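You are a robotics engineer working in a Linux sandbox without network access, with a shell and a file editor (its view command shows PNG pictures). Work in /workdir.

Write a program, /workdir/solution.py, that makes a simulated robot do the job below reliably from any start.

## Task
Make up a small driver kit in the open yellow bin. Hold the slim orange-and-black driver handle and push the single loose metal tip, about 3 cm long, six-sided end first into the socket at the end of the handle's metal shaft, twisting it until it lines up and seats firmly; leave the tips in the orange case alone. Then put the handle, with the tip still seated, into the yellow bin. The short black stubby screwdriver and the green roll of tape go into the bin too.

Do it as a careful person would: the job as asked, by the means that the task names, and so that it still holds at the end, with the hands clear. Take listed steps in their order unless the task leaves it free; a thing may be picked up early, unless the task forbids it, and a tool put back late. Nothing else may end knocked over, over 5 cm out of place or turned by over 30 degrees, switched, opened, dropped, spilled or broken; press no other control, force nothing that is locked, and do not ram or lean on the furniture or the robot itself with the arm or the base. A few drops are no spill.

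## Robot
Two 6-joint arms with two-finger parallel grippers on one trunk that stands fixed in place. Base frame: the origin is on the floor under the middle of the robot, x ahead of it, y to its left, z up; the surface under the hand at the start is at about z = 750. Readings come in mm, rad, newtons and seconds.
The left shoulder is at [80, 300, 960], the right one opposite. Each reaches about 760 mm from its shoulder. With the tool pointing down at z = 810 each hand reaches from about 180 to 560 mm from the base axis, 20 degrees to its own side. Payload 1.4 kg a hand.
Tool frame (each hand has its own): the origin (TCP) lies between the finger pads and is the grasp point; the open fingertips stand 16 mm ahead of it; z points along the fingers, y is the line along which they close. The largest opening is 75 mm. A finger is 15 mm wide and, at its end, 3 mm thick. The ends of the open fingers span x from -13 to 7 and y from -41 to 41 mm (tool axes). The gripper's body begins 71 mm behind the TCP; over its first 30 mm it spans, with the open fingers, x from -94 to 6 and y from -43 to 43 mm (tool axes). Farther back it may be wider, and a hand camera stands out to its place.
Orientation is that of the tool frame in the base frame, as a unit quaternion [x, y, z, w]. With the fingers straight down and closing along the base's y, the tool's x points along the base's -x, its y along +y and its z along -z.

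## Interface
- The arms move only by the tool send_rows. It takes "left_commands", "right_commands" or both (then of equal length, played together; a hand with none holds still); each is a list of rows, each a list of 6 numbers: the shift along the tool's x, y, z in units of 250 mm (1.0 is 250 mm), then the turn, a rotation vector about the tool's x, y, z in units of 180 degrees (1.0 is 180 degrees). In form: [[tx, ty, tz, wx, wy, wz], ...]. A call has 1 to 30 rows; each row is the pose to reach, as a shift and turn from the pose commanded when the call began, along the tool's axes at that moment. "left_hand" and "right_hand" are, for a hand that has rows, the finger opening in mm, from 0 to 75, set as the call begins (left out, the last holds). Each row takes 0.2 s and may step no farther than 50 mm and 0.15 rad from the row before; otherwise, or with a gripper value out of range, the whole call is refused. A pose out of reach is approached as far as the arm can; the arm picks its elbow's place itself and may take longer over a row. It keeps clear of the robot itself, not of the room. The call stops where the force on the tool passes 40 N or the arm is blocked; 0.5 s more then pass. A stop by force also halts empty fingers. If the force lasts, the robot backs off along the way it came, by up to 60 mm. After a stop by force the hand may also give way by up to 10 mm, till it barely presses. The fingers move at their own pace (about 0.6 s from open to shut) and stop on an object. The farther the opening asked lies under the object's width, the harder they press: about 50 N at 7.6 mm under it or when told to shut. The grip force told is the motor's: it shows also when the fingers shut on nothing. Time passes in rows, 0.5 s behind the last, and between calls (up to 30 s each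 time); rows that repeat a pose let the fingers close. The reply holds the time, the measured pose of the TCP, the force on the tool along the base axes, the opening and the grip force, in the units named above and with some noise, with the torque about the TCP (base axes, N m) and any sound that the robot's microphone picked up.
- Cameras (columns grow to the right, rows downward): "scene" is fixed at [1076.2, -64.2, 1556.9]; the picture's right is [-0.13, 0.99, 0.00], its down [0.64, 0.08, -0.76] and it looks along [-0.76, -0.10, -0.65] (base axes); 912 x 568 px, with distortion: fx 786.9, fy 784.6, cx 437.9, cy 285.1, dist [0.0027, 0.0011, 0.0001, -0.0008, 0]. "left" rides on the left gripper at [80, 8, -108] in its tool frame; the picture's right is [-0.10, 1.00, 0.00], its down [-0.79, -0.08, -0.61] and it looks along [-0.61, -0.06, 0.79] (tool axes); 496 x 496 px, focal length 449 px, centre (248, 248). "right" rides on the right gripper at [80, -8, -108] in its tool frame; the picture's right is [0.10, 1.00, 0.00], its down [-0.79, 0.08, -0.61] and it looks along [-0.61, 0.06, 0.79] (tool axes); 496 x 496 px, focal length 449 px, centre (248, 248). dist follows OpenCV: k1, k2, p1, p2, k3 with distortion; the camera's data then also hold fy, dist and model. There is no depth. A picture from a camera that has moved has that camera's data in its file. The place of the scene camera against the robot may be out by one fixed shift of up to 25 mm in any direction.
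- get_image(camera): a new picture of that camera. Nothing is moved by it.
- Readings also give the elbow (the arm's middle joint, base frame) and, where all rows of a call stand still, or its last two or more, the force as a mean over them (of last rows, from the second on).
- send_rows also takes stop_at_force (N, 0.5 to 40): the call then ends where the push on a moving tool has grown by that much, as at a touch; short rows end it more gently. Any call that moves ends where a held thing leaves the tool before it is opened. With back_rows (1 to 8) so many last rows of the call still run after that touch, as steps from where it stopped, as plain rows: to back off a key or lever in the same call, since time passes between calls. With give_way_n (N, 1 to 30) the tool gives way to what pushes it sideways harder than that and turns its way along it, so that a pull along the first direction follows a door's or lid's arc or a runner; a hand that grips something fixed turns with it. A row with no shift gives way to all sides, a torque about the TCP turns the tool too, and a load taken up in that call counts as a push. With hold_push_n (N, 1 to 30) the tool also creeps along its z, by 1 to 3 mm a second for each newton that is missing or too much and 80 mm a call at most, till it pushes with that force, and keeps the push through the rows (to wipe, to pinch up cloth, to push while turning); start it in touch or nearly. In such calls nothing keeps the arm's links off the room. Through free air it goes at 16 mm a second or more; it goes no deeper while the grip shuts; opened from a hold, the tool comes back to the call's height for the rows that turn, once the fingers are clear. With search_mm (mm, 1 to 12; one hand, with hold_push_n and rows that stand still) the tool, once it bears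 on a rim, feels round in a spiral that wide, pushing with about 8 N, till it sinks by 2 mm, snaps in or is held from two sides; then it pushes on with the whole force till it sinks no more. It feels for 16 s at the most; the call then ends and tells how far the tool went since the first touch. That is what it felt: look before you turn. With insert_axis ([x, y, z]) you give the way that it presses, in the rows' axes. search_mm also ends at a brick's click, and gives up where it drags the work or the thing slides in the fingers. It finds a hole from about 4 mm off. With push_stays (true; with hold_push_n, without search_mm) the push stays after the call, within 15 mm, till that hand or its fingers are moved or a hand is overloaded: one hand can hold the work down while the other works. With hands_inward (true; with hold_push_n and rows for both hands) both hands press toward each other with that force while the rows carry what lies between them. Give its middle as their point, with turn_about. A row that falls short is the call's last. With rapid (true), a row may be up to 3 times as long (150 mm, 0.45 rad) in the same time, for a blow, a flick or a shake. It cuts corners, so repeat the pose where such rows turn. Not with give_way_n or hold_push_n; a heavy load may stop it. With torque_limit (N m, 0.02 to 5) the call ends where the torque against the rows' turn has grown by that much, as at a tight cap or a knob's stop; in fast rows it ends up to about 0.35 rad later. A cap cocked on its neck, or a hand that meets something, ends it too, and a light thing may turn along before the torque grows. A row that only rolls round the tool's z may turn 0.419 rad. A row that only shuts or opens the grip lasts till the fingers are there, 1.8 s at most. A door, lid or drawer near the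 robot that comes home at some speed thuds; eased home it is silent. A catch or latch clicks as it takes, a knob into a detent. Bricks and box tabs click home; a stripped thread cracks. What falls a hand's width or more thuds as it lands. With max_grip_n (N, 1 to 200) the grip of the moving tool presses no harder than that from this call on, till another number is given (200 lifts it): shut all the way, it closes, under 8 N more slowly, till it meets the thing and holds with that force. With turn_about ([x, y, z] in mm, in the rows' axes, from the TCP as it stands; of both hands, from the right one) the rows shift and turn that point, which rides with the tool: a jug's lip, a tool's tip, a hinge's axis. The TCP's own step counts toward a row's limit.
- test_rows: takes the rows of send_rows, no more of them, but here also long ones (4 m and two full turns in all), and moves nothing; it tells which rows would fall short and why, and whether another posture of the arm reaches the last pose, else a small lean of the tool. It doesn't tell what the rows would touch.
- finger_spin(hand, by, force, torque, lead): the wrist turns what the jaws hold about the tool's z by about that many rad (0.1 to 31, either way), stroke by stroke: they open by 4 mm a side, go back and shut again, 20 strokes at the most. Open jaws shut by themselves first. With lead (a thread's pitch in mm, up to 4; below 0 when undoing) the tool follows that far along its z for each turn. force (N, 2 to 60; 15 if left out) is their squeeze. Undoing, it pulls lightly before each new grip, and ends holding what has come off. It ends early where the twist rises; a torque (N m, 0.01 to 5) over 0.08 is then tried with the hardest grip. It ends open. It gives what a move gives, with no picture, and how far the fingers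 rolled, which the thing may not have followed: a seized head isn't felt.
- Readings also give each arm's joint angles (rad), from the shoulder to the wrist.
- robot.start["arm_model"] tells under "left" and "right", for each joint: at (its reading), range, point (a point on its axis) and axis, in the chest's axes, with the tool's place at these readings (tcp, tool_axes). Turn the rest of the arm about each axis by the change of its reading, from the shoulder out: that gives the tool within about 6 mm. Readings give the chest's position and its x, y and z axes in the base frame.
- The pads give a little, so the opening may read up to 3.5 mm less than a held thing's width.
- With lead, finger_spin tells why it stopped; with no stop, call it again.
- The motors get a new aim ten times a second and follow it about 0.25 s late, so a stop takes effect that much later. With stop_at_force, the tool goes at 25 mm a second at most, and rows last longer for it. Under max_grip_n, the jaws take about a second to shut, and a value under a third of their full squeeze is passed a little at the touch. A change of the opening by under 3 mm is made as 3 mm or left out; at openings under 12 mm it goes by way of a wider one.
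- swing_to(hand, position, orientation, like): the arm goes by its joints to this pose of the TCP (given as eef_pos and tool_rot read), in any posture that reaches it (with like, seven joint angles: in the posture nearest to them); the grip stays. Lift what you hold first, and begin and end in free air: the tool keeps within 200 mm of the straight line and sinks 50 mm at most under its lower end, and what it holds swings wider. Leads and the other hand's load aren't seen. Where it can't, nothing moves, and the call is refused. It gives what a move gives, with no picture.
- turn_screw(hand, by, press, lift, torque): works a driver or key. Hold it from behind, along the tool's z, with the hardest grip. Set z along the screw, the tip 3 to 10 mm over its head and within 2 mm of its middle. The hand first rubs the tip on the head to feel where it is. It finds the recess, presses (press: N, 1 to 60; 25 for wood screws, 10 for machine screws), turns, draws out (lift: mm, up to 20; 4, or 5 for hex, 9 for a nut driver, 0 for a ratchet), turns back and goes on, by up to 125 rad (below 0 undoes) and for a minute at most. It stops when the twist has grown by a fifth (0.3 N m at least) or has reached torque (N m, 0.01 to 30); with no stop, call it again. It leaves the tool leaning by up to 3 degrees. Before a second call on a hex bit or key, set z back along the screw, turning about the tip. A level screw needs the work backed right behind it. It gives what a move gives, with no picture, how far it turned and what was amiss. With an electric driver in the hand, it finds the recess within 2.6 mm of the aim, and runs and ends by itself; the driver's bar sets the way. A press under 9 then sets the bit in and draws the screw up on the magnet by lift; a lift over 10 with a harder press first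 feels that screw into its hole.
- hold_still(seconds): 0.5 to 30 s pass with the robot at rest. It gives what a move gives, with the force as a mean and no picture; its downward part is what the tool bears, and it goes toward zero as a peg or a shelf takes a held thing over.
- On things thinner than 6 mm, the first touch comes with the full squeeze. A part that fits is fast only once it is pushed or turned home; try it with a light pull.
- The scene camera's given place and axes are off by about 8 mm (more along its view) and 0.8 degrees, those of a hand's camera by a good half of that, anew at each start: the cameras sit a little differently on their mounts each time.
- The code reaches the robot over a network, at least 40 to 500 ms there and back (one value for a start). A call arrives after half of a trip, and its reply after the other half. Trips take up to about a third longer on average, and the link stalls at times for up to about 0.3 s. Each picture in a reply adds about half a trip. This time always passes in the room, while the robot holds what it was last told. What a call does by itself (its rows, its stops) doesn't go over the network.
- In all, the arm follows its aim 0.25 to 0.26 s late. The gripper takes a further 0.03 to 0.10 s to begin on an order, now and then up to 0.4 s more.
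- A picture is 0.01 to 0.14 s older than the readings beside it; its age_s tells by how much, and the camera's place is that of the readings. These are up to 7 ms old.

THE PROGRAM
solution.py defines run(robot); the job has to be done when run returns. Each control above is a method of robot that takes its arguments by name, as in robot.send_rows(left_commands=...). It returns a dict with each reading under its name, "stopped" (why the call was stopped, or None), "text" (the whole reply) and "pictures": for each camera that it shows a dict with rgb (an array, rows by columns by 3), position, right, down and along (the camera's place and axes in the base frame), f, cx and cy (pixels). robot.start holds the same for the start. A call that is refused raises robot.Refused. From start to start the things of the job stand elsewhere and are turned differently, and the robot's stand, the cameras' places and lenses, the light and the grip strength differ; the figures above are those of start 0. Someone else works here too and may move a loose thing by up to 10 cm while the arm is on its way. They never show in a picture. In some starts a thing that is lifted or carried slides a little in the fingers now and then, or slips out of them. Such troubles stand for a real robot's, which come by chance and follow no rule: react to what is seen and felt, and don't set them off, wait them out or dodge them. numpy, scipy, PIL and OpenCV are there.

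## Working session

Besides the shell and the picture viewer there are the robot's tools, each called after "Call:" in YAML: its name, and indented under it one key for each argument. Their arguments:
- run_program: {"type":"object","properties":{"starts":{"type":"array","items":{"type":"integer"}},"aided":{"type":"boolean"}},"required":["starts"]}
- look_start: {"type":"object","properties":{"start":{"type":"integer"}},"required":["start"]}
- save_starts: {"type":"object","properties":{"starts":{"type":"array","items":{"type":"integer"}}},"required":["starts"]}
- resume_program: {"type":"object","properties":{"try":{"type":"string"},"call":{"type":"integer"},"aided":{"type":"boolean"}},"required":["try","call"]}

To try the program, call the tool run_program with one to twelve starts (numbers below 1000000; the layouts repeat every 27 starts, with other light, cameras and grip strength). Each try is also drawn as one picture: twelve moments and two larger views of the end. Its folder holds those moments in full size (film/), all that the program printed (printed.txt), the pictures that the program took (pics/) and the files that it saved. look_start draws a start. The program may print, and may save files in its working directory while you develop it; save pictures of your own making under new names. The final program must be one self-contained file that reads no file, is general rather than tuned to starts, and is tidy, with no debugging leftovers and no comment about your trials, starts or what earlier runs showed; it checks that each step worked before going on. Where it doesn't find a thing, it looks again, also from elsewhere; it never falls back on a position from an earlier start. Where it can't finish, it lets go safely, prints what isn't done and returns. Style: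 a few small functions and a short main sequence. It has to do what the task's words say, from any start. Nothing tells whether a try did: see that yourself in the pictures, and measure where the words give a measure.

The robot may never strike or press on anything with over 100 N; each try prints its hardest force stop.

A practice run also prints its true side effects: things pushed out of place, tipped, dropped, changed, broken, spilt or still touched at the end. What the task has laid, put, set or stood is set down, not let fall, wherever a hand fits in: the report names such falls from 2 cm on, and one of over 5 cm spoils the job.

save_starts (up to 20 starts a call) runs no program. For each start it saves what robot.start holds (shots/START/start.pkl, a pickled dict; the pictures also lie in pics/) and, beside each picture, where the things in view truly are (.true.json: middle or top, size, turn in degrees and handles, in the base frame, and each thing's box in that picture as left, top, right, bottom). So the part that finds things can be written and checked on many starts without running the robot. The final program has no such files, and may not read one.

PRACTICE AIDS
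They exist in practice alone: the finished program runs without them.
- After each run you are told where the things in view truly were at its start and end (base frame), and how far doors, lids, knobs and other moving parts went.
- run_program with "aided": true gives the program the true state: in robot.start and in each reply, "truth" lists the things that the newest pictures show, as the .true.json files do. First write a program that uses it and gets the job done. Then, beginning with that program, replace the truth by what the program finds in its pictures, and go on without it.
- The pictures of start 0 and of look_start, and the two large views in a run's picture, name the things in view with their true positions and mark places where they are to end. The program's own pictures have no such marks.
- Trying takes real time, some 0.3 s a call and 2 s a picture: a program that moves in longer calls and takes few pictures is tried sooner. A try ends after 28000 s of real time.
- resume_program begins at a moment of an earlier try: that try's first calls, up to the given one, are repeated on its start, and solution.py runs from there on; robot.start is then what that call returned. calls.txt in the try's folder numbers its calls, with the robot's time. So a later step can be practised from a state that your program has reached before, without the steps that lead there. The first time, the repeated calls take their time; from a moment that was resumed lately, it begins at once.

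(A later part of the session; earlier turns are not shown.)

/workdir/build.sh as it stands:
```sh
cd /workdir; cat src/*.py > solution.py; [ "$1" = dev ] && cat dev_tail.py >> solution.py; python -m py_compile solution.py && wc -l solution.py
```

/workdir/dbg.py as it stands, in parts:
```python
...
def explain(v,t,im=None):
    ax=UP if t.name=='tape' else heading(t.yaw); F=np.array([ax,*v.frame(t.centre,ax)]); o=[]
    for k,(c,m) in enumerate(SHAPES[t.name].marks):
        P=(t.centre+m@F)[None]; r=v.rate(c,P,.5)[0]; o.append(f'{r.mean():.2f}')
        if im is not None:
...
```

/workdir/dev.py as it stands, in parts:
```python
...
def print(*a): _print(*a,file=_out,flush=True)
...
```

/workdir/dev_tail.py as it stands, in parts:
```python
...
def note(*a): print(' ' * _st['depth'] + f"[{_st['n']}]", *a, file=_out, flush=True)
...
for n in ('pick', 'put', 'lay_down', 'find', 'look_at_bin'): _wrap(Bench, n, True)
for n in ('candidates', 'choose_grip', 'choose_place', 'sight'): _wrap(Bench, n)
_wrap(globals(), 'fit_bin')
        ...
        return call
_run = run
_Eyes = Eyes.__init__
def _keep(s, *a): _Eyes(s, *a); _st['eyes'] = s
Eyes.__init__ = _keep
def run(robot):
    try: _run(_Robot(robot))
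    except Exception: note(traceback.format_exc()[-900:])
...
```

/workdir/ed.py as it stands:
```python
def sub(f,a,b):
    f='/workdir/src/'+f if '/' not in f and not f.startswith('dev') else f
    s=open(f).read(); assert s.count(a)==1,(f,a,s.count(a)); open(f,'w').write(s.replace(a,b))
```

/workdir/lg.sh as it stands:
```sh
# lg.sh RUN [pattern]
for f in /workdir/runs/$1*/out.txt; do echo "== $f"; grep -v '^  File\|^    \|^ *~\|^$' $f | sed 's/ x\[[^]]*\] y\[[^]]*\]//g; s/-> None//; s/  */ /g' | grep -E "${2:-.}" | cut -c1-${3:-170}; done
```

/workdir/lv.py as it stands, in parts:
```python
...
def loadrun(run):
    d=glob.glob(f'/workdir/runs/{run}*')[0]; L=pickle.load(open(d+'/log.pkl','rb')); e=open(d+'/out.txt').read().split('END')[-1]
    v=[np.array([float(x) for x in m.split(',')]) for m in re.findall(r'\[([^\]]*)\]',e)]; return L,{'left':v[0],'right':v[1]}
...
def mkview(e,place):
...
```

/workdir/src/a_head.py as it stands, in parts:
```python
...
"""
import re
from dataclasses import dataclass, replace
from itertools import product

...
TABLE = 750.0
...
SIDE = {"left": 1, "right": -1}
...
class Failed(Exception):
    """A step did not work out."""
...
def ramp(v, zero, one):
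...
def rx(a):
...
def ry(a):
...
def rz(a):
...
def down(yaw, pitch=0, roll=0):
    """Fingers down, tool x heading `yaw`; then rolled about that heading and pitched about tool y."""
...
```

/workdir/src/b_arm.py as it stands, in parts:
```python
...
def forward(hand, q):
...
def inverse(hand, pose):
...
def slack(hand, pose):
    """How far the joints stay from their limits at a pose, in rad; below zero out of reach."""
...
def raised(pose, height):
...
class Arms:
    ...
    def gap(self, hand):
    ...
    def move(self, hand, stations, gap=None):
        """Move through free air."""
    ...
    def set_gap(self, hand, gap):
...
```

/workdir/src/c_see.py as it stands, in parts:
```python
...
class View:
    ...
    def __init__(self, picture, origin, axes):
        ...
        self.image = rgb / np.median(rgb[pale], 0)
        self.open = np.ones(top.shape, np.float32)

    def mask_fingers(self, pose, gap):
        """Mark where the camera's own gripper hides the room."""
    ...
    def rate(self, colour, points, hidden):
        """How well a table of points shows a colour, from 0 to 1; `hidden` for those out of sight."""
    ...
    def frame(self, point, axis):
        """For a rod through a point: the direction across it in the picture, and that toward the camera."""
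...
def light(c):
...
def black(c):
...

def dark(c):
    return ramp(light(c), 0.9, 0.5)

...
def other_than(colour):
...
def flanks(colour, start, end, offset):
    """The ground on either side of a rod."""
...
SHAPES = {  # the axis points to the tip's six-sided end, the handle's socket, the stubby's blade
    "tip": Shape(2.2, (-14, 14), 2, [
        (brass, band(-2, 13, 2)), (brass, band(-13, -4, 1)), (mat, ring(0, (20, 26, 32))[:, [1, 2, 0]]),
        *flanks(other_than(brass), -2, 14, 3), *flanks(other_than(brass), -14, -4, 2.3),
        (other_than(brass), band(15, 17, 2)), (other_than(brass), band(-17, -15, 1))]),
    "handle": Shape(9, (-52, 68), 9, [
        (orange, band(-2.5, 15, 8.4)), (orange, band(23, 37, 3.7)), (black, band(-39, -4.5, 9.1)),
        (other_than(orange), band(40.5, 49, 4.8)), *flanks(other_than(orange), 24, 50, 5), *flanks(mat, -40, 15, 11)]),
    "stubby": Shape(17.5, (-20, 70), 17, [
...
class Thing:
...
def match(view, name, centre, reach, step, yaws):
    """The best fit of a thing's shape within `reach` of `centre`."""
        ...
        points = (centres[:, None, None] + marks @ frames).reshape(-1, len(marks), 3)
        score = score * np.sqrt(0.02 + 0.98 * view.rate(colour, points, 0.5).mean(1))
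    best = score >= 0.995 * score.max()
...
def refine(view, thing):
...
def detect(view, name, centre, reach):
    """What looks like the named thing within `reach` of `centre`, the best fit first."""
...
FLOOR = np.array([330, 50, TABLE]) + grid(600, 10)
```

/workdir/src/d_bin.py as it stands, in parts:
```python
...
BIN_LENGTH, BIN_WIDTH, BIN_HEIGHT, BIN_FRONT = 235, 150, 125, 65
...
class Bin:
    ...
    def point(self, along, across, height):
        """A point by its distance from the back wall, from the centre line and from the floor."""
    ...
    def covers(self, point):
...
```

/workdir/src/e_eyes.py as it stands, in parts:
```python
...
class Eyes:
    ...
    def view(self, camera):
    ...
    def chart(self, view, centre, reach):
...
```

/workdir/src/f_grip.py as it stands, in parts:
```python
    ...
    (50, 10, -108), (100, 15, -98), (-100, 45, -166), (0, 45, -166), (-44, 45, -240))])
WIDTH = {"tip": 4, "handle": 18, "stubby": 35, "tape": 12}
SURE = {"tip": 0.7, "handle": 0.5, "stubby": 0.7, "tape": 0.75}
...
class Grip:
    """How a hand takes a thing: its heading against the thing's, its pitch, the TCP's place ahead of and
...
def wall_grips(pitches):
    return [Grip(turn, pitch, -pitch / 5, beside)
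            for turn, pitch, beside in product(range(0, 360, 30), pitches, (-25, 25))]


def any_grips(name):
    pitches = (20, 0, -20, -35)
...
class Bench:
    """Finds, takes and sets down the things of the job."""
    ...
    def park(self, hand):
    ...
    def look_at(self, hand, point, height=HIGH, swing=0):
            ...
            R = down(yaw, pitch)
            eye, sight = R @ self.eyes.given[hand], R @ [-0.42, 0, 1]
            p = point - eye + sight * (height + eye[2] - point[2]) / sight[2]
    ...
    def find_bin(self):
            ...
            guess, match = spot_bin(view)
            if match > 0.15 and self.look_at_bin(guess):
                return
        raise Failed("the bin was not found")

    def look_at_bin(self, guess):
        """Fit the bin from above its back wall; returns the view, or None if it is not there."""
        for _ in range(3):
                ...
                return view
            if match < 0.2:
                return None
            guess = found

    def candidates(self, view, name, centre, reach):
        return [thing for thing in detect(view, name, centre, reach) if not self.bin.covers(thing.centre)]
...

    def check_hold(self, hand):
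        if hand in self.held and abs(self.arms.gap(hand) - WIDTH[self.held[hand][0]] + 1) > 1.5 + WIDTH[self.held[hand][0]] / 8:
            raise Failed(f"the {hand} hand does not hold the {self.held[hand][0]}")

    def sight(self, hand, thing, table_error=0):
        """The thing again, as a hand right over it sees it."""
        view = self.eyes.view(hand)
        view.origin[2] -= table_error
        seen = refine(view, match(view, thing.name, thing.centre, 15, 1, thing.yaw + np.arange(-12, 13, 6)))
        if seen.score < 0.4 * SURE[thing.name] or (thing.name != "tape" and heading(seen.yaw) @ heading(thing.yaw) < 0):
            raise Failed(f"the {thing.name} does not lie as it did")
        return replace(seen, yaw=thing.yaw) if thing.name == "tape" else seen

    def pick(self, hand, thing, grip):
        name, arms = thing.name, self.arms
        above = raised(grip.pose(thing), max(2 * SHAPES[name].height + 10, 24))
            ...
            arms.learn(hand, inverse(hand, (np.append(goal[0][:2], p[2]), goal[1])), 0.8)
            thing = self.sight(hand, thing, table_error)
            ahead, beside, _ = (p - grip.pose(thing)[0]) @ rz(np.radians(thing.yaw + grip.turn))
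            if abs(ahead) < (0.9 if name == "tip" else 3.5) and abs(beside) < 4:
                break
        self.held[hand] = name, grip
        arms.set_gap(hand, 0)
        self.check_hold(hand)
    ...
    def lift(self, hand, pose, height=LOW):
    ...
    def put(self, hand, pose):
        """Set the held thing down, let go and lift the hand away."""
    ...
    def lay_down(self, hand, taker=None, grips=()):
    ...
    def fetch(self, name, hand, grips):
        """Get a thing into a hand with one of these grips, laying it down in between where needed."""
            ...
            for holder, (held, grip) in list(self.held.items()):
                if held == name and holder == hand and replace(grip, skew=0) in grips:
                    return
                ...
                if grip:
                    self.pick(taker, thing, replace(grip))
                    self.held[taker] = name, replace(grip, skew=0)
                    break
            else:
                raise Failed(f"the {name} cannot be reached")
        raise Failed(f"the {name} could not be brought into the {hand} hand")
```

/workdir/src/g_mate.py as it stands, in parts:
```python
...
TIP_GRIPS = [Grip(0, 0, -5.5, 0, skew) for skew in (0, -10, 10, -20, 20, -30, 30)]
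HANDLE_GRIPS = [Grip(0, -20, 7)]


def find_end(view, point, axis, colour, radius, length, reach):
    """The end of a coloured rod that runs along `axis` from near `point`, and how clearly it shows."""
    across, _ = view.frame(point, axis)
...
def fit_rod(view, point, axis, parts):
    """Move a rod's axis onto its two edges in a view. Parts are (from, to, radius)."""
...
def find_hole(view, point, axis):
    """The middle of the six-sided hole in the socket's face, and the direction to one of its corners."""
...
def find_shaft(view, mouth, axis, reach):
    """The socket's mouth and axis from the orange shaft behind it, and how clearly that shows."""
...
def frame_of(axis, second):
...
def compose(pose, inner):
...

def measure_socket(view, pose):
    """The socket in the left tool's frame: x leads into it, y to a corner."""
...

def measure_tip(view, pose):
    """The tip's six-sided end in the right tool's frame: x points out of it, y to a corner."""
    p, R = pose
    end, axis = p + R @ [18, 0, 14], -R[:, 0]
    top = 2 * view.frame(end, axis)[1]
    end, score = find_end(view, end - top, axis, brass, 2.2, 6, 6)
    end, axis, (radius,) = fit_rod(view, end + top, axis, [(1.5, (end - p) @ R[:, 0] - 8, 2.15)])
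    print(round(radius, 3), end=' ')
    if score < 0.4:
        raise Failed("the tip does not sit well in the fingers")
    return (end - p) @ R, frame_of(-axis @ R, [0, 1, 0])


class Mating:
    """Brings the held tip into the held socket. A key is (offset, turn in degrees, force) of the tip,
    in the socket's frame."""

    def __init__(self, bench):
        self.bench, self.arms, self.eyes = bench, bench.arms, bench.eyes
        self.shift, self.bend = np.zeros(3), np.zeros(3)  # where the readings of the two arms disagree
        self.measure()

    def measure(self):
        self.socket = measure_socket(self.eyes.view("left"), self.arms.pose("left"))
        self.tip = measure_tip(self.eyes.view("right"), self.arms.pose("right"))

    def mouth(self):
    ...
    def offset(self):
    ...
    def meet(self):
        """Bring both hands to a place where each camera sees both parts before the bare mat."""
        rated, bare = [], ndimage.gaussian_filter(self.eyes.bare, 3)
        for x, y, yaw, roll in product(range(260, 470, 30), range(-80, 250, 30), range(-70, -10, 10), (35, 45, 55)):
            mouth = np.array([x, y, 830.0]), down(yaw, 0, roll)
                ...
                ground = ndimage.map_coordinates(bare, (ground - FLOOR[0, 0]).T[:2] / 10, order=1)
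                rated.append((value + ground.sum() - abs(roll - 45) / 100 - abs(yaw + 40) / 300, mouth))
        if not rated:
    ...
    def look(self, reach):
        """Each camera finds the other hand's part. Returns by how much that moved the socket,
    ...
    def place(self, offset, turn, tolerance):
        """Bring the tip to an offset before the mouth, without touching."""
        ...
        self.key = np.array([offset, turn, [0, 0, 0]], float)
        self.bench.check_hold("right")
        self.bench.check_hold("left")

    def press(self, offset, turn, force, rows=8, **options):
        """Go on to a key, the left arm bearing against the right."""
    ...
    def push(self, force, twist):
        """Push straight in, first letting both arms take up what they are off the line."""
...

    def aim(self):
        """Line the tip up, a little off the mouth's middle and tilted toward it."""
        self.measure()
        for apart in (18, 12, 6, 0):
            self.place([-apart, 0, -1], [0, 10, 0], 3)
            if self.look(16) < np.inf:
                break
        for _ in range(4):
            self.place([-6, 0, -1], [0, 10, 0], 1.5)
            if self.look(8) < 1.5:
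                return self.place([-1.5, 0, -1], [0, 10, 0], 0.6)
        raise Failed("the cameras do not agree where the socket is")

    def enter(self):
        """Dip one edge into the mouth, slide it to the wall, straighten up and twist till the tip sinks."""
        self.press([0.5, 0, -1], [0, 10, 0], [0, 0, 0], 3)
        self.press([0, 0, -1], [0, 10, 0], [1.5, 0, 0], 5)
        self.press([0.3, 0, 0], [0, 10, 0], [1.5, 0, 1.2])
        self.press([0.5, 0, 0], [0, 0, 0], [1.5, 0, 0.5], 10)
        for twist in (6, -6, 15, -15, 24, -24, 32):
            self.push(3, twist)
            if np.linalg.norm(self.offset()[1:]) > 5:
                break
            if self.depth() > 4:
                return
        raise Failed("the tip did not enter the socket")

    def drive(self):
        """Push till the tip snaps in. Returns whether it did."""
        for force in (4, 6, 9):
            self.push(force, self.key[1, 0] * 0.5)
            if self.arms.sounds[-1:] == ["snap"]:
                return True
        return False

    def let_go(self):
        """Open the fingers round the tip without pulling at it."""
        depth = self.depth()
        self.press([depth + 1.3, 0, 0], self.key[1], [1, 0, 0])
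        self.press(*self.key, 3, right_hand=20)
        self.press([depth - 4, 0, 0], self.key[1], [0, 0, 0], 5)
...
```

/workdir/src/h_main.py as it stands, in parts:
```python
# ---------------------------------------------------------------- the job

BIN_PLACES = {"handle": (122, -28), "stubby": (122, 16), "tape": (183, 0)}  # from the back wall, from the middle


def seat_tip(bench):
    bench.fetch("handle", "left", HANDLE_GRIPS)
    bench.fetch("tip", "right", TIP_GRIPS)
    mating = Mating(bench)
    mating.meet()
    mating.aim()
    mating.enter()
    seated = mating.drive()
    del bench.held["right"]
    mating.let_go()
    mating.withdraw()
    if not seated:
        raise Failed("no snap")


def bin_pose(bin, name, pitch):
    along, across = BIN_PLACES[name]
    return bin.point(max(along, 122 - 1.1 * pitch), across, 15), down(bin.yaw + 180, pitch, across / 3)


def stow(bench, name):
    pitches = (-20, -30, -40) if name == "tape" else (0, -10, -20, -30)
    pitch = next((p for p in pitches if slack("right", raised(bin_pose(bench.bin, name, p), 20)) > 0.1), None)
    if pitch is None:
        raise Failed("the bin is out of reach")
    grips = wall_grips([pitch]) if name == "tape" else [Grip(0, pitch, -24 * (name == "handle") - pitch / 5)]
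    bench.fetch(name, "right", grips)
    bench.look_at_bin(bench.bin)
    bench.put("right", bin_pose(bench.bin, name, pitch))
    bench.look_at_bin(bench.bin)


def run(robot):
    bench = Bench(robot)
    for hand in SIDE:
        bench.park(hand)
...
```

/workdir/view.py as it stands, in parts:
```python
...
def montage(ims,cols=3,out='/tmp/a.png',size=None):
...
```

```bash
cd /workdir; python - <<'E'
from ed import sub
s=open('src/g_mate.py').read()
a=s.index('def measure_socket'); b=s.index('class Mating')
s=s[:a]+'''def measure_tip(view, pose):
    """The tip's six-sided end in the right tool's frame: x points out of it, y to a corner."""
    p, R = pose
    end, axis = p + R @ [17, 0, 14], -R[:, 0]
    top = 2 * view.frame(end, axis)[1]
    end, score = find_end(view, end - top, axis, brass, 2.1, 6, 6)
    if score < 0.4 or (end + top - p) @ R[:, 0] < 13:
        raise Failed("the tip does not sit well in the fingers")
    end, axis, (radius,) = fit_rod(view, end + top, axis, [(1.5, (end - p) @ R[:, 0] - 8, 2.15)])
    held_by_flats = radius < 2.13
    return (end - p) @ R, frame_of(-axis @ R, [0, 1, 0]) @ rx(np.pi / 6 * held_by_flats)


def measure_socket(view, pose, expected):
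    """The socket in the left tool's frame: x leads into it, y to the corner nearest the expected one."""
    p, R = pose
    mouth, axis, score = find_shaft(view, p + R @ expected[0], R @ expected[1][:, 0], 12)
    if score < 0.4:
        raise Failed("the handle does not sit well in the fingers")
    mouth, corner = find_hole(view, mouth, axis)
    frames = [R.T @ frame_of(axis, corner) @ rx(k * np.pi / 3) for k in range(6)]
    return (mouth - p) @ R, max(frames, key=lambda frame: frame[:, 1] @ expected[1][:, 1])


'''+s[b:]
a=s.index('    def aim(self):')
s=s[:a]+'''    def aim(self):
        """Line the tip up, a little off the mouth's middle and tilted toward it."""
        self.measure()
        for apart in (15, 9, 3):
            self.place([-apart, 0, -1], TILT, 3)
            if self.look(16) < np.inf:
                break
        for _ in range(4):
            self.place([-6, 0, -1], TILT, 1.5)
            if self.look(8) < 1.5:
                return self.place([-1.5, 0, -1], TILT, 0.6)
        raise Failed("the cameras do not agree where the socket is")

    def enter(self):
        """Dip one edge into the mouth, slide it to the wall, straighten up and twist till the tip sinks."""
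        self.press([0.5, 0, -1], TILT, [0, 0, 0], 3)
        self.press([0, 0, -1], TILT, [1.5, 0, 0], 5)
        self.press([0.3, 0, 0], TILT, [1.5, 0, 1.2])
        self.press([0.5, 0, 0], [0, 0, 0], [1.5, 0, 0.5], 10)
        for twist in (6, -6, 15, -15, 24, -24, 32, None):
            if np.linalg.norm(self.offset()[1:]) > 5 or twist is None:
                self.press([-25, 0, 0], self.key[1], [0, 0, 0])
                return False
            if self.depth() > 4:
                return True
            self.push(3, twist)

    def drive(self):
        """Push till the tip snaps in. Returns whether it did."""
        for force in (3, 5, 8):
            if not self.bench.seated():
                self.push(force, self.key[1, 0] * 0.5)
        return self.bench.seated()

    def let_go(self):
        """Open the fingers round the tip without pulling at it. Returns how deep it is in."""
        depth = min(self.depth(), self.tip[0][0] - FINGER_EDGE)
        self.press([depth + 1.3, 0, 0], self.key[1], [1, 0, 0])
        del self.bench.held["right"]
        self.press(*self.key, 3, right_hand=22)
        self.press([depth - 4, 0, 0], self.key[1], [0, 0, 0], 5)
        return depth

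    def regrip(self):
        """Take the tip farther back, so that the fingers do not meet the socket before it is home."""
        depth = self.let_go()
        self.tip = np.array([21, 0, 11]), self.tip[1]
        self.place([depth, 0, 0], self.key[1], 1.2)
        self.press(*self.key, 4, right_hand=0)
        if self.arms.gap("right") > 0.6:
            self.bench.held["right"] = "tip", TIP_GRIPS[0]

    def withdraw(self):
        pose = forward("right", self.arms.aim("right"))
        self.arms.move("right", [inverse("right", compose(pose, (np.array(step), np.eye(3))))
                                 for step in ([-25, 0, 0], [-60, 0, -40])])

    def seat(self):
        self.meet()
        try:
            if not any(self.aim() or self.enter() for _ in range(4)):
                raise Failed("the tip did not enter the socket")
            if not self.drive():
                self.regrip()
            if not self.drive():
                raise Failed("the tip did not snap in")
            self.let_go()
        finally:
            self.withdraw()


'''
open('src/g_mate.py','w').write(s)
sub('g_mate.py','''        self.measure()

    def measure(self):
        self.socket = measure_socket(self.eyes.view("left"), self.arms.pose("left"))
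        self.tip = measure_tip(self.eyes.view("right"), self.arms.pose("right"))
''','''        self.socket = None
        self.measure()

    def measure(self):
        self.tip = measure_tip(self.eyes.view("right"), self.arms.pose("right"))
        expected = self.socket or compose(SOCKET, (np.zeros(3), self.tip[1]))
        self.socket = measure_socket(self.eyes.view("left"), self.arms.pose("left"), expected)
''')
sub('g_mate.py','''HANDLE_GRIPS = [Grip(0, -20, 7)]
''','''HANDLE_GRIPS = [Grip(0, -20, 7)]
SOCKET = np.array([40, 0, -7.5]), ry(np.radians(20)) @ rz(np.pi) @ rx(np.pi / 2)  # roughly, in the left tool's frame
FINGER_EDGE = 6.6
TILT = [0, 10, 0]
''')
sub('g_mate.py','range(-70, -10, 10), (35, 45, 55)):','range(-65, -10, 12), range(30, 91, 15)):')
sub('g_mate.py','''                rated.append((value + ground.sum() - abs(roll - 45) / 100 - abs(yaw + 40) / 300, mouth))''','''                upright = min(-R[2, 2] for _, R in poses.values())
                rated.append((value + ground.sum() + 2 * upright - abs(yaw + 40) / 300, mouth))''')
sub('g_mate.py','''        self.bench.check_hold("right")
        self.bench.check_hold("left")
''','''        self.bench.check_hold("right")
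        self.bench.check_hold("left")
''')
sub('f_grip.py','''    def check_hold(self, hand):
        if hand in self.held and abs(self.arms.gap(hand) - WIDTH[self.held[hand][0]] + 1) > 1.5 + WIDTH[self.held[hand][0]] / 8:
            raise Failed(f"the {hand} hand does not hold the {self.held[hand][0]}")
''','''    def check_hold(self, hand):
        if hand in self.held:
            name, _ = self.held[hand]
            if not 0.3 * WIDTH[name] < self.arms.gap(hand) < WIDTH[name] + 4:
                del self.held[hand]
                self.last_seen[name] = Thing(name, np.append(self.arms.pose(hand)[0][:2], TABLE), 0)
                raise Failed(f"the {hand} hand does not hold the {name}")

    def seated(self):
        return self.arms.sounds[-1:] == ["snap"]

    def in_bin(self, name):
        found = detect(self.look_at_bin(self.bin), name, self.bin.centre, BIN_LENGTH / 2)
        return any(self.bin.covers(thing.centre) and thing.score > 0.5 * SURE[name] for thing in found)
''')
sub('f_grip.py','''            if match > 0.15 and self.look_at_bin(guess):
                return
''','''            if match > 0.15:
                with suppress(Failed):
                    return self.look_at_bin(guess)
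''')
sub('f_grip.py','''"""Fit the bin from above its back wall; returns the view, or None if it is not there."""''','''"""Fit the bin from above its back wall, and return that view."""''')
sub('f_grip.py','''            if match < 0.2:
                return None
            guess = found
''','''            if match < 0.2:
                break
            guess = found
        raise Failed("the bin is not where it seemed to be")
''')
sub('f_grip.py','''                    self.pick(taker, thing, replace(grip))
                    self.held[taker] = name, replace(grip, skew=0)
''','''                    self.pick(taker, thing, grip)
''')
sub('f_grip.py','''        self.held[hand] = name, grip
''','''        self.held[hand] = name, replace(grip, skew=0)
''')
sub('f_grip.py','''holder == hand and replace(grip, skew=0) in grips''','''holder == hand and grip in grips''')
sub('f_grip.py','''        raise Failed(f"the {name} could not be brought into the {hand} hand")
''','''        raise Failed(f"the {name} could not be brought into the {hand} hand")

    def clear_hands(self):
        """Lay down whatever is held, and take both hands out of the way."""
        for hand in SIDE:
            with suppress(Failed):
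                self.check_hold(hand)
            with suppress(Failed):
                if hand not in self.held and self.arms.gap(hand) < 60:
                    self.arms.set_gap(hand, self.arms.gap(hand) + 12)
                self.lift(hand, raised(self.arms.pose(hand), 5))
        for hand in 2 * list(SIDE):
            with suppress(Failed):
                if hand in self.held:
                    self.lay_down(hand)
                self.park(hand)
''')
sub('a_head.py','import re\n','import re\nfrom contextlib import suppress\n')
sub('c_see.py','*flanks(mat, -40, 15, 11)]),','*flanks(other_than(black), -40, 15, 11.5)]),')
open('src/h_main.py','w').write('''# ---------------------------------------------------------------- the job

BIN_PLACES = {"handle": (122, -28), "stubby": (122, 16), "tape": (183, 0)}  # from the back wall, from the middle
ATTEMPTS = 5


def find_bin(bench, attempt):
    bench.clear_hands()
    bench.eyes.chart(bench.eyes.view("scene"), FLOOR[0, 0], np.inf)
    bench.find_bin()


def seat_tip(bench, attempt):
    parts = [("handle", "left", HANDLE_GRIPS), ("tip", "right", TIP_GRIPS)]
    for part in parts[::-1] if attempt % 2 else parts:
        bench.fetch(*part)
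    Mating(bench).seat()


def bin_pose(bin, name, pitch):
    along, across = BIN_PLACES[name]
    return bin.point(max(along, 122 - 1.1 * pitch), across, 15), down(bin.yaw + 180, pitch, across / 3)


def stow(bench, attempt, name):
    if attempt and bench.in_bin(name):
        return
    if name == "handle" and not bench.seated():
        seat_tip(bench, attempt)
    pitches = (-20, -30, -40) if name == "tape" else (0, -10, -20, -30)
    pitch = next((p for p in pitches if slack("right", raised(bin_pose(bench.bin, name, p), 20)) > 0.1), None)
    if pitch is None:
        raise Failed("the bin is out of reach")
    grips = wall_grips([pitch]) if name == "tape" else [Grip(0, pitch, -24 * (name == "handle") - pitch / 5)]
    bench.fetch(name, "right", grips)
    bench.look_at_bin(bench.bin)
    bench.put("right", bin_pose(bench.bin, name, pitch))
    if not bench.in_bin(name):
        raise Failed(f"the {name} does not show in the bin")


def persist(bench, step, *arguments):
    """Try a step till it works; returns whether it did."""
    for attempt in range(ATTEMPTS):
        try:
            step(bench, attempt, *arguments)
            return True
        except Failed as failure:
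            print(f"Setback: {failure}.")
            bench.clear_hands()
    return False


def run(robot):
    bench = Bench(robot)
    bin_found = persist(bench, find_bin)
    for name in ("handle", "stubby", "tape"):
        if not (bin_found and persist(bench, stow, name)):
            print(f"Not done: the {name} is not in the bin.")
    if not bench.seated():
        print("Not done: the tip is not seated in the handle.")
    bench.clear_hands()
''')
sub('dev_tail.py',"for n in ('candidates',","for n in ('in_bin', 'candidates',")
sub('dev_tail.py',"_run = run\n","_run = run\nATTEMPTS = 1\ndef print(*a, _p=print, **k):\n    if 'file' in k: return _p(*a, **k)\n    note('PRINT', *a); _p(*a)\n")
E
sh build.sh dev
```

```text
1302 solution.py
```

Call:
run_program:
  starts: [0]
  aided: true

```text
start 0: the program ran to its end; ended at 393 s after 251 calls; force stops 0; side effects: none; picture: runs/027_start0/film.png
truly, at the start (base frame, mm): bit handle middle [470.0, 0.0, 759.0], turned -90.0 degrees; parts bin middle [507.0, -428.0, 816.0], turned 91.0 degrees; insulating tape middle [485.0, -86.0, 759.0], turned -180.0 degrees; stubby screwdriver middle [458.0, 200.0, 766.0], turned -57.0 degrees; T10 star bit middle [430.0, -215.0, 752.0], turned -90.0 degrees; tweezers leg middle [602.0, 153.0, 754.0], turned to -0.0 degrees (shut 0.0, open 6.0); small plastic cup middle [650.0, 380.0, 772.0], turned 90.0 degrees; tweezers middle [608.0, 156.0, 754.0], turned 90.0 degrees; steel parts dish middle [680.0, 200.0, 759.0], turned 86.0 degrees; soldering iron plug middle [665.0, -570.0, 807.0], turned 90.0 degrees; soldering iron cord middle [781.0, -377.0, 778.0]; disc drive tray middle [783.0, -404.0, 764.0], slid to 0.0 (shut 0.0, open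 95.0); laptop bottom shell middle [781.0, -117.0, 775.0], turned 90.0 degrees; disc drive middle [794.0, -407.0, 765.0], turned 97.0 degrees; palm rest middle [802.0, -411.0, 756.0], turned 90.0 degrees; laptop display middle [796.0, -131.0, 758.0], turned 90.0 degrees
truly, at the end (base frame, mm): bit handle middle [425.0, 44.0, 759.0], turned -150.0 degrees; parts bin middle [507.0, -428.0, 816.0], turned 91.0 degrees; insulating tape middle [483.0, -89.0, 759.0], turned -176.0 degrees; stubby screwdriver middle [364.0, -96.0, 766.0], turned -140.0 degrees; soldering iron plug middle [665.0, -570.0, 807.0], turned 90.0 degrees; T10 star bit middle [398.0, 91.0, 759.0], turned -150.0 degrees
truly, parts that move: tweezers leg turns from 0 (shut) to 6 (open) degrees: -0 at the start, -0 to -0 on the way, -0 at the end; disc drive tray slides from 0 (shut) to 95 (open) mm: 0 at the start, 0 to 0 on the way, 0 at the end; bench socket switch turns from -14 (shut) to 14 (open) degrees: -14 at the start, -14 to -14 on the way, -14 at the end; disc drive eject button slides from 0 (shut) to 2 (open) mm: -0 at the start, -0 to -0 on the way, -0 at the end; bit case lid turns from 0 (shut) to 180 (open) degrees: 180 at the start, 180 to 180 on the way, 180 at the end; multimeter dial turns from 0 (shut) to 120 (open) degrees: 0 at the start, 0 to 0 on the way, 0 at the end
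Setback: the handle does not lie as it did.
Not done: the handle is not in the bin.
Setback: the stubby does not lie as it did.
Not done: the stubby is not in the bin.
Setback: the right hand does not hold the tape.
Not done: the tape is not in the bin.
```

```bash
cd /workdir; sh lg.sh 027 . 150 | tail -n +27 | grep -v 'candidates\|fit_bin'
```

```text
[57] measure socket [39.9 0.4 -7.4] [0.2 0.7 0. ] tip [18.2 0.3 14. ] [0. 0. 0.1]
[64] meet [382.1 -49.1 833.7]
[66] measure socket [39.9 0.2 -7.4] [1.4 0.5 0. ] tip [18.4 0.3 14. ] [0. 0. 0.1]
[67] place (-15, 0, -1) (0, 10, 0) 3 off [-15.1 1.7 0.2] [] gap 3.1
[69] look 16 -> inf shift [0. 0. 0.] bend [0. 0. 0.] off [-15.1 1.7 0.2]
[70] place (-9, 0, -1) (0, 10, 0) 3 off [-9. 0.3 0.1] [] gap 3.1
[72] look 16 -> 10.41 shift [ 5.3 -3.5 -8.2] bend [-1.7 -2.1 0.6] off [-14.9 -5.8 -6.5]
[73] place (-6, 0, -1) (0, 10, 0) 1.50 off [-5.7 0.5 -0.9] [] gap 3.1
[75] look 8 -> 1.05 shift [ 4.7 -3.7 -9. ] bend [-2.2 -2.6 1.5] off [-5.3 -0.5 -1.1]
[81] place (-1.50, 0, -1) (0, 10, 0) 0.60 off [-1.5 -1. -1.3] [] gap 3.1
[82] press (0.50, 0, -1) (0, 10, 0) (0, 0, 0) 3 off [-0.2 -0.8 -1.1] [] gap 3.1
[83] press (0, 0, -1) (0, 10, 0) (1.50, 0, 0) 5 off [ 0.6 -1.4 -1.3] [] gap 3.1
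[84] press (0.30, 0, 0) (0, 10, 0) (1.50, 0, 1.20) off [ 0.9 -1. -0. ] [] gap 3.1
[85] press (0.50, 0, 0) (0, 0, 0) (1.50, 0, 0.50) 10 off [4.3 1. 1. ] [] gap 3.1
[86] press (4.25, 0, 0) (6, 0, 0) (3, 0, 0) off [7.7 1.8 0.5] [] gap 3.1
[87] press (7.67, 0, 0) (3.00, 0, 0) (3, 0, 0) off [9. 1.4 0.7] [] gap 3.1
[88] HEARD snap
[88] press (8.99, 0, 0) (1.50, 0, 0) (5, 0, 0) off [13.5 1.6 0.6] ['snap'] gap 3.1
[89] press (10.72, 0, 0) [1.5 0. 0. ] (1, 0, 0) off [11. 2.2 0.2] ['snap'] gap 3.1
[90] press [10.7 0. 0. ] [1.5 0. 0. ] [1. 0. 0.] 3 off [13.5 -3.2 -0.5] ['snap'] gap 22.2
[91] press (5.42, 0, 0) [1.5 0. 0. ] (0, 0, 0) 5 off [10.6 -3.7 -1.4] ['snap'] gap 22.2
[92] lay_down left right (G(0,-10,-22.0,0,0))
 [92] choose_place handle left G(0,-20,7,0,0) right (G(0,-10,-22.0,0,0)) -> handle[390. 80.] 140 s1.00 
 [102] choose_place handle left G(0,-20,7,0,0) right (G(0,-10,-22.0,0,0)) -> handle[420. 50.] 120 s1.00 
 [105] put left [416.5 56.1 765. ]
 [110] touch left [416.5 56.1 765. ] [ 1.4 -0.5 1.5]
 [111] set_gap left 30 30.4
[112] find handle
[123] choose_grip handle[421. 45.4] 120 s1.00 right (G(0,-10,-22.0,0,0)) -> G(0,-10,-22.0,0,0) 
[123] pick right handle[421. 45.4] 120 s1.00 G(0,-10,-22.0,0,0)
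 [128] sight right handle[421. 45.4] 120 s1.00 -> handle[423. 36.] 123 s0.28 
 [129] touch right [435. 17.5 765. ] [-0.4 -0. 1.4]
 [130] !! sight Failed('the handle does not lie as it did')
[130] PRINT Setback: the handle does not lie as it did.
[132] set_gap right 47.90 48.0
[142] PRINT Not done: the handle is not in the bin.
[142] find stubby
[151] choose_grip stubby[439. 222.6] 300 s0.95 right (G(0,0,0.0,0,0)) 
[152] choose_grip stubby[439. 222.6] 300 s0.95 left list24 -> G(180,0,0.0,0,0) 
[152] pick left stubby[439. 222.6] 300 s0.95 G(180,0,0.0,0,0)
 [156] sight left stubby[439. 222.6] 300 s0.95 -> stubby[437. 230.6] 301 s0.83 
 [157] touch left [437. 230.6 765. ] [-0.3 1.1 -0.3]
 [158] sight left stubby[437. 230.6] 301 s0.83 -0.30 -> stubby[436.6 233.6] 302 s0.37 
 [159] set_gap left 0 35.1
[160] lay_down left right (G(0,0,0.0,0,0))
 [160] choose_place stubby left G(180,0,0.0,0,0) right (G(0,0,0.0,0,0)) -> stubby[390. -40.] 220 s1.00 
 [164] choose_place stubby left G(180,0,0.0,0,0) right (G(0,0,0.0,0,0)) -> stubby[390. -70.] 220 s1.00 
 [166] put left [390. -70. 765.]
 [169] touch left [390. -70. 765.] [ 1.6 -1.8 7.9]
 [170] set_gap left 47 47.6
[171] find stubby
[192] choose_grip stubby[385.6 -81.4] 227 s0.92 right (G(0,0,0.0,0,0)) -> G(0,0,0.0,0,0) 
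[192] pick right stubby[385.6 -81.4] 227 s0.92 G(0,0,0.0,0,0)
 [196] sight right stubby[385.6 -81.4] 227 s0.92 -> stubby[395. -76.6] 209 s0.33 
 [197] touch right [395. -76.6 765. ] [0.6 1.1 1.8]
 [198] !! sight Failed('the stubby does not lie as it did')
[198] PRINT Setback: the stubby does not lie as it did.
[199] set_gap left 59.60 59.3
[201] set_gap right 65.00 64.7
[211] PRINT Not done: the stubby is not in the bin.
[211] find tape
[221] choose_grip tape[486.2 -90.6] 0 s0.99 right list24 -> G(120,-20,4.0,-25,0) 
[221] pick right tape[486.2 -90.6] 0 s0.99 G(120,-20,4.0,-25,0)
 [225] sight right tape[486.2 -90.6] 0 s0.99 -> tape[483.2 -92.6] 0 s0.85 
 [226] touch right [502.9 -76.6 765. ] [-0.9 0.8 1.8]
 [227] sight right tape[483.2 -92.6] 0 s0.85 1.80 -> tape[484.2 -87.6] 0 s0.65 
 [228] set_gap right 0 16.0
 [228] !! pick Failed('the right hand does not hold the tape')
[228] PRINT Setback: the right hand does not hold the tape.
[229] set_gap left 71.30 71.4
[231] set_gap right 28.00 28.1
[240] PRINT Not done: the tape is not in the bin.
[242] set_gap right 40.10 40.2
[251] END {'left': array([ 79.5, 5. , -102.4]), 'right': array([ 75.5, -3.9, -99.8])} 24
```

```bash
cd /workdir; cat > sg.py <<'E'
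# sg.py RUN calls : overlay of logged sight results
from dbg import *
L,place=loadrun(sys.argv[1]); T=open(glob.glob(f'/workdir/runs/{sys.argv[1]}*')[0]+'/out.txt').read(); ims=[]
E={e[0]:e for e in L if e[1]!='geo'}
for n in eval(sys.argv[2]):
    e=E[n]; v=mkview(e,place); p=pose(e[3],e[1])[0]
    if p[2]<776: v.origin[2]-=p[2]-765
    ms=[m for m in re.finditer(r'\[(\d+)\] (?:sight|candidates|pick) .*?(tip|handle|stubby|tape)\[ *([-\d.]+) +([-\d.]+) *\] (\d+) s[\d.]+\)? *$',T,re.M) if int(m[1])<=n]
    m=ms[-1]; t=Thing(m[2],np.array([float(m[3]),float(m[4]),TABLE+SHAPES[m[2]].height]),float(m[5]))
    t=refine(v,match(v,t.name,t.centre,15,1,t.yaw+np.arange(-18,19,6)))
    im=cv2.resize(np.ascontiguousarray(e[2]['rgb'][...,::-1]),None,fx=2,fy=2,interpolation=cv2.INTER_CUBIC); im=(255*(im/255.)**.7).astype(np.uint8); print(n,end=' '); explain(v,t,im)
    im=im[:700,146:846].copy(); cv2.putText(im,str(n),(3,28),0,1,(0,0,255),2); ims.append(im)
montage(ims,min(4,len(ims)),size=400)
E
sed -i "s/o.append(f'{r.mean():.2f}')/o.append(f'{r.mean():.2f}'[1:] if r.mean()<.995 else '1')/; s/,'col',np.median.*$/)/" dbg.py; python sg.py 027 '(128,130,156,158,196,198,225,227)'
```

```text
128 handle [422.6  36.4 759. ] 123 0.28 .87 .94 .88 .50 .75 .75 1 .37
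130 handle [416.4  42.  759. ] 118 0.15 .80 .78 .88 .50 .69 .62 .44 .38
156 stubby [436.6 230.6 767. ] 301 0.83 .90 1 .99 1 1 .88 .88 1
158 stubby [437. 234. 767.] 301 0.37 .95 .98 .73 .59 .59 .73 .75 1
196 stubby [392.8 -82.  767. ] 194 0.41 .66 1 .80 .52 .79 .83 .91 .95
198 stubby [400.4 -72.  767. ] 199 0.22 .50 1 .91 .72 .51 .51 .51 1
225 tape [483.2 -93.  759.5] 0 0.84 .89 .86 .92
227 tape [484.2 -88.  759.5] 0 0.65 .76 .61 .90
```

View /tmp/a.png

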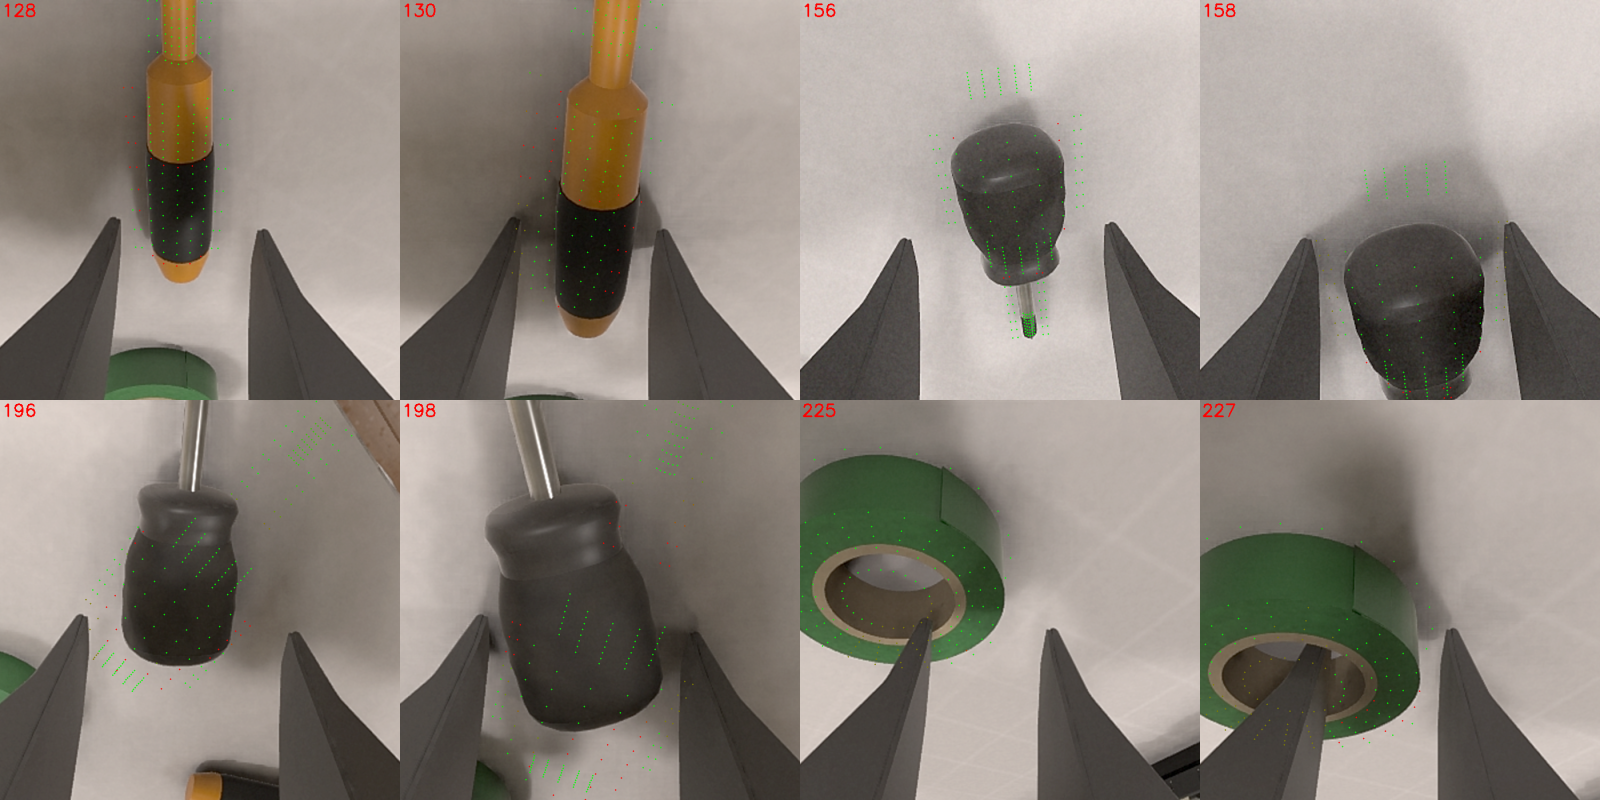

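```bash
cd /workdir; sh lg.sh 027 'candidates|test|STOP' 170 | tail -n +8;  python lv.py 027 171 192
```

```text
 [116] candidates handle [420. 50. 759.] 160 -> (handle[415.6 44.8] 121 s0.96, handle[283. -48.6] 54 s0.19) 
 [120] candidates handle [415.6 44.8 759. ] 130 -> (handle[421. 45.4] 120 s1.00, handle[443.6 8.4] 304 s0.10) 
 [143] candidates stubby [330. 50. 750.] 520 -> (stubby[421.4 246.2] 303 s0.80, stubby[429.2 32.4] 121 s0.59) 
 [147] candidates stubby [421.4 246.2 767. ] 160 -> (stubby[434. 218.6] 299 s0.96, stubby[569.8 159.8] 49 s0.21) 
 [151] candidates stubby [434. 218.6 767. ] 130 -> (stubby[439. 222.6] 300 s0.95) 
 [178] candidates stubby [390. -70. 767.] 160 -> (stubby[424.4 16.6] 219 s0.45, stubby[ 362.8 -105.8] 80 s0.45) 
 [182] candidates stubby [424.4 16.6 767. ] 160 -> (stubby[ 383.6 -100. ] 16 s0.44, stubby[440. 13.] 138 s0.42) 
 [187] candidates stubby [ 383.6 -100. 767. ] 160 -> (stubby[380.6 -87.4] 227 s0.86, stubby[422.8 -5.8] 112 s0.57) 
 [191] candidates stubby [380.6 -87.4 767. ] 130 -> (stubby[385.6 -81.4] 227 s0.92, stubby[426. 26.6] 221 s0.20) 
 [212] candidates tape [330. 50. 750.] 520 -> (tape[462.6 -65. ] 0 s1.00) 
 [216] candidates tape [462.6 -65. 759.5] 160 -> (tape[479.6 -92.4] 0 s0.93) 
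 [220] candidates tape [479.6 -92.4 759.5] 130 -> (tape[486.2 -90.6] 0 s0.99) 
```

View /tmp/a.png

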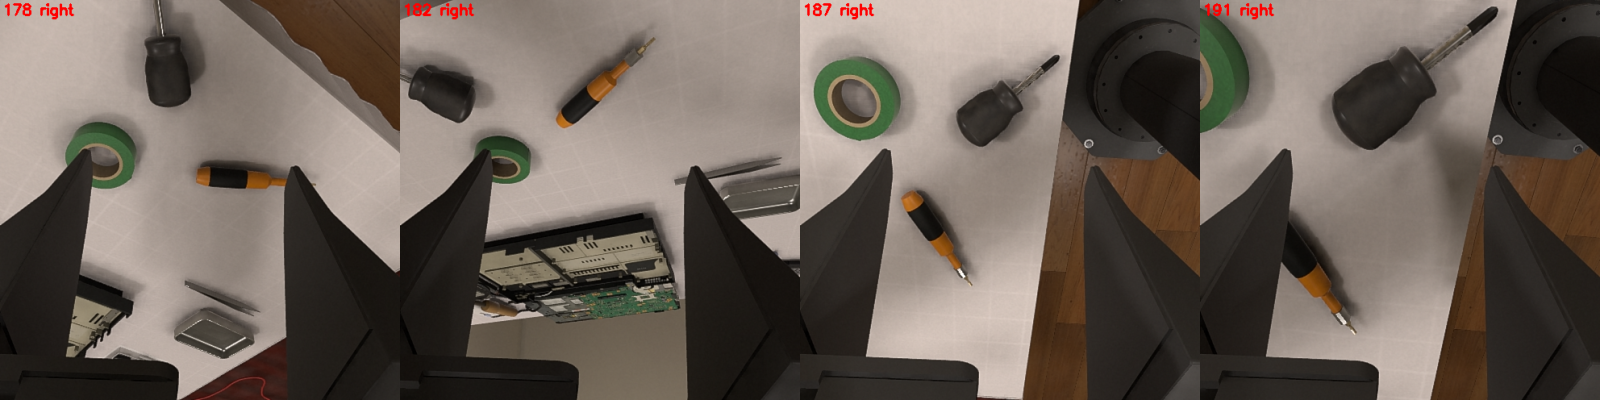

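```bash
cd /workdir; python - <<'E'
from ed import sub
sub('c_see.py','''def dark(c):''','''def not_black(c):
    return 1 - black(c) * ramp(light(c), 0.42, 0.27)


def dark(c):''')
s=open('src/c_see.py').read().replace('other_than(black)','not_black'); open('src/c_see.py','w').write(s)
sub('c_see.py','''        self.open = np.ones(top.shape, np.float32)
''','''        self.open = np.ones(top.shape, np.float32)
        self.trust = 0.5  # how well a part of a thing is taken to fit where it is out of sight
''')
sub('c_see.py','view.rate(colour, points, 0.5).mean(1)','view.rate(colour, points, view.trust).mean(1)')
sub('f_grip.py','''        view.origin[2] -= table_error
''','''        view.origin[2] -= table_error
        view.trust = 0.9
''')
sub('f_grip.py','seen.score < 0.4 * SURE[thing.name]','seen.score < 0.45')
sub('f_grip.py','"tape": 12}','"tape": 16}')
sub('f_grip.py','R @ [-0.42, 0, 1]','R @ [-0.55, 0, 1]')
sub('f_grip.py','''            thing = self.sight(hand, thing, table_error)
            ahead''','''            if name == "tip":
                thing = self.sight(hand, thing, table_error)
            ahead''')
sub('f_grip.py','(-25, 25))]\n\n\ndef any','(-24, 24))]\n\n\ndef any')
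E
sed -i 's/v=mkview(e,place); p=pose(e\[3\],e\[1\])\[0\]$/v=mkview(e,place); v.trust=.9; p=pose(e[3],e[1])[0]/' sg.py; python sg.py 027 '(23,128,156,196,225)'; python t_scene.py 'range(0,27)' | cut -c28-84; sh build.sh dev
```

```text
  ha 0.91 0.33 e  33 a    0  st 0.88 0.40 e  35 a    1  t
  ha 0.89 0.32 e  16 a    1  st 0.93 0.57 e  17 a    3  t
  ha 0.88 0.25 e  24 a    0  st 0.88 0.58 e  24 a    1  t
  ha 0.77 0.41 e  35 a    0  st 0.90 0.63 e  33 a   -6  t
  ha 0.91 0.29 e  12 a    0  st 0.96 0.74 e  16 a    6  t
  ha 0.90 0.36 e  15 a    1  st 0.62 0.35 e  21 a   -9  t
  ha 0.90 0.30 e  31 a    0  st 0.61 0.55 e 328 a   11* t
  ha 0.87 0.35 e  13 a    0  st 0.80 0.43 e  20 a  151  t
  ha 0.87 0.22 e  16 a   -2  st 0.93 0.70 e  14 a   -2  t
  ha 0.89 0.38 e  24 a    1  st 0.98 0.55 e  29 a    1  t
8  ha 0.79 0.23 e  23 a    2  st 0.51 0.47 e 436 a  -49* 
4* ha 0.88 0.27 e  40 a    0  st 0.97 0.69 e  36 a    1  
4  ha 0.88 0.37 e  12 a   -2  st 0.45 0.41 e 416 a -134* 
9  ha 0.88 0.14 e   4 a    1  st 0.77 0.51 e   2 a   -6  
1  ha 0.92 0.34 e  32 a   -1  st 0.99 0.56 e  27 a    5  
2  ha 0.86 0.36 e  23 a   -1  st 0.92 0.41 e  18 a    7  
0  ha 0.90 0.26 e  24 a   -1  st 0.96 0.44 e  20 a   -4  
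1  ha 0.94 0.24 e  31 a    0  st 0.98 0.51 e  31 a    2  
1  ha 0.88 0.35 e  18 a    0  st 0.78 0.52 e  35 a  170  
9  ha 0.78 0.22 e  28 a    1  st 0.61 0.53 e 218 a -121* 
0  ha 0.76 0.29 e  15 a    0  st 0.82 0.68 e   8 a    1  
0  ha 0.91 0.45 e  32 a    0  st 0.84 0.51 e  30 a   -3  
9  ha 0.57 0.27 e  22 a    5  st 0.99 0.55 e  25 a    0  
9  ha 0.37 0.25 e   8 a    4  st 0.91 0.51 e  14 a    4  
2  ha 0.91 0.35 e  17 a    0  st 0.97 0.38 e  19 a   -6  
9  ha 0.79 0.11 e  39 a    0  st 0.67 0.63 e 301 a -157* 
0  ha 0.82 0.11 e  46 a    1  st 0.60 0.60 e  58 a   -8* 
1309 solution.pyTraceback (most recent call last):
  File "/workdir/sg.py", line 6, in <module>
    e=E[n]; v=mkview(e,place); v.trust=.9; p=pose(e[3],e[1])[0]
      ~^^^
KeyError: 23
```

Call:
run_program:
  starts: [0]
  aided: true

```text
start 0: the program ran to its end; ended at 395 s after 237 calls; force stops 1, the hardest at 40 N; side effects: none; picture: runs/028_start0/film.png
truly, at the start (base frame, mm): bit handle middle [470.0, 0.0, 759.0], turned -90.0 degrees; parts bin middle [507.0, -428.0, 816.0], turned 91.0 degrees; insulating tape middle [485.0, -86.0, 759.0], turned -180.0 degrees; stubby screwdriver middle [458.0, 200.0, 766.0], turned -57.0 degrees; T10 star bit middle [430.0, -215.0, 752.0], turned -90.0 degrees; tweezers leg middle [602.0, 153.0, 754.0], turned to -0.0 degrees (shut 0.0, open 6.0); small plastic cup middle [650.0, 380.0, 772.0], turned 90.0 degrees; tweezers middle [608.0, 156.0, 754.0], turned 90.0 degrees; steel parts dish middle [680.0, 200.0, 759.0], turned 86.0 degrees; soldering iron plug middle [665.0, -570.0, 807.0], turned 90.0 degrees; soldering iron cord middle [781.0, -377.0, 778.0]; disc drive tray middle [783.0, -404.0, 764.0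], slid to 0.0 (shut 0.0, open 95.0); laptop bottom shell middle [781.0, -117.0, 775.0], turned 90.0 degrees; disc drive middle [794.0, -407.0, 765.0], turned 97.0 degrees; palm rest middle [802.0, -411.0, 756.0], turned 90.0 degrees; laptop display middle [796.0, -131.0, 758.0], turned 90.0 degrees
truly, at the end (base frame, mm): bit handle middle [515.0, -479.0, 763.0], turned -87.0 degrees; parts bin middle [511.0, -442.0, 813.0], turned 93.0 degrees; insulating tape middle [576.0, -402.0, 763.0], turned -106.0 degrees; stubby screwdriver middle [477.0, 22.0, 766.0], turned -41.0 degrees; soldering iron plug middle [665.0, -570.0, 807.0], turned 90.0 degrees
truly, parts that move: tweezers leg turns from 0 (shut) to 6 (open) degrees: -0 at the start, -0 to -0 on the way, -0 at the end; disc drive tray slides from 0 (shut) to 95 (open) mm: 0 at the start, 0 to 0 on the way, 0 at the end; bench socket switch turns from -14 (shut) to 14 (open) degrees: -14 at the start, -14 to -14 on the way, -14 at the end; disc drive eject button slides from 0 (shut) to 2 (open) mm: -0 at the start, -0 to -0 on the way, -0 at the end; bit case lid turns from 0 (shut) to 180 (open) degrees: 180 at the start, 180 to 180 on the way, 180 at the end; multimeter dial turns from 0 (shut) to 120 (open) degrees: 0 at the start, 0 to 0 on the way, 0 at the end
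Setback: a move was cut short: stopped in row 2 (left hand): the force on the tool passed its limit at 40 N (the readings are from after the stop); the commanded pose is now the measured one.
Not done: the stubby is not in the bin.
```

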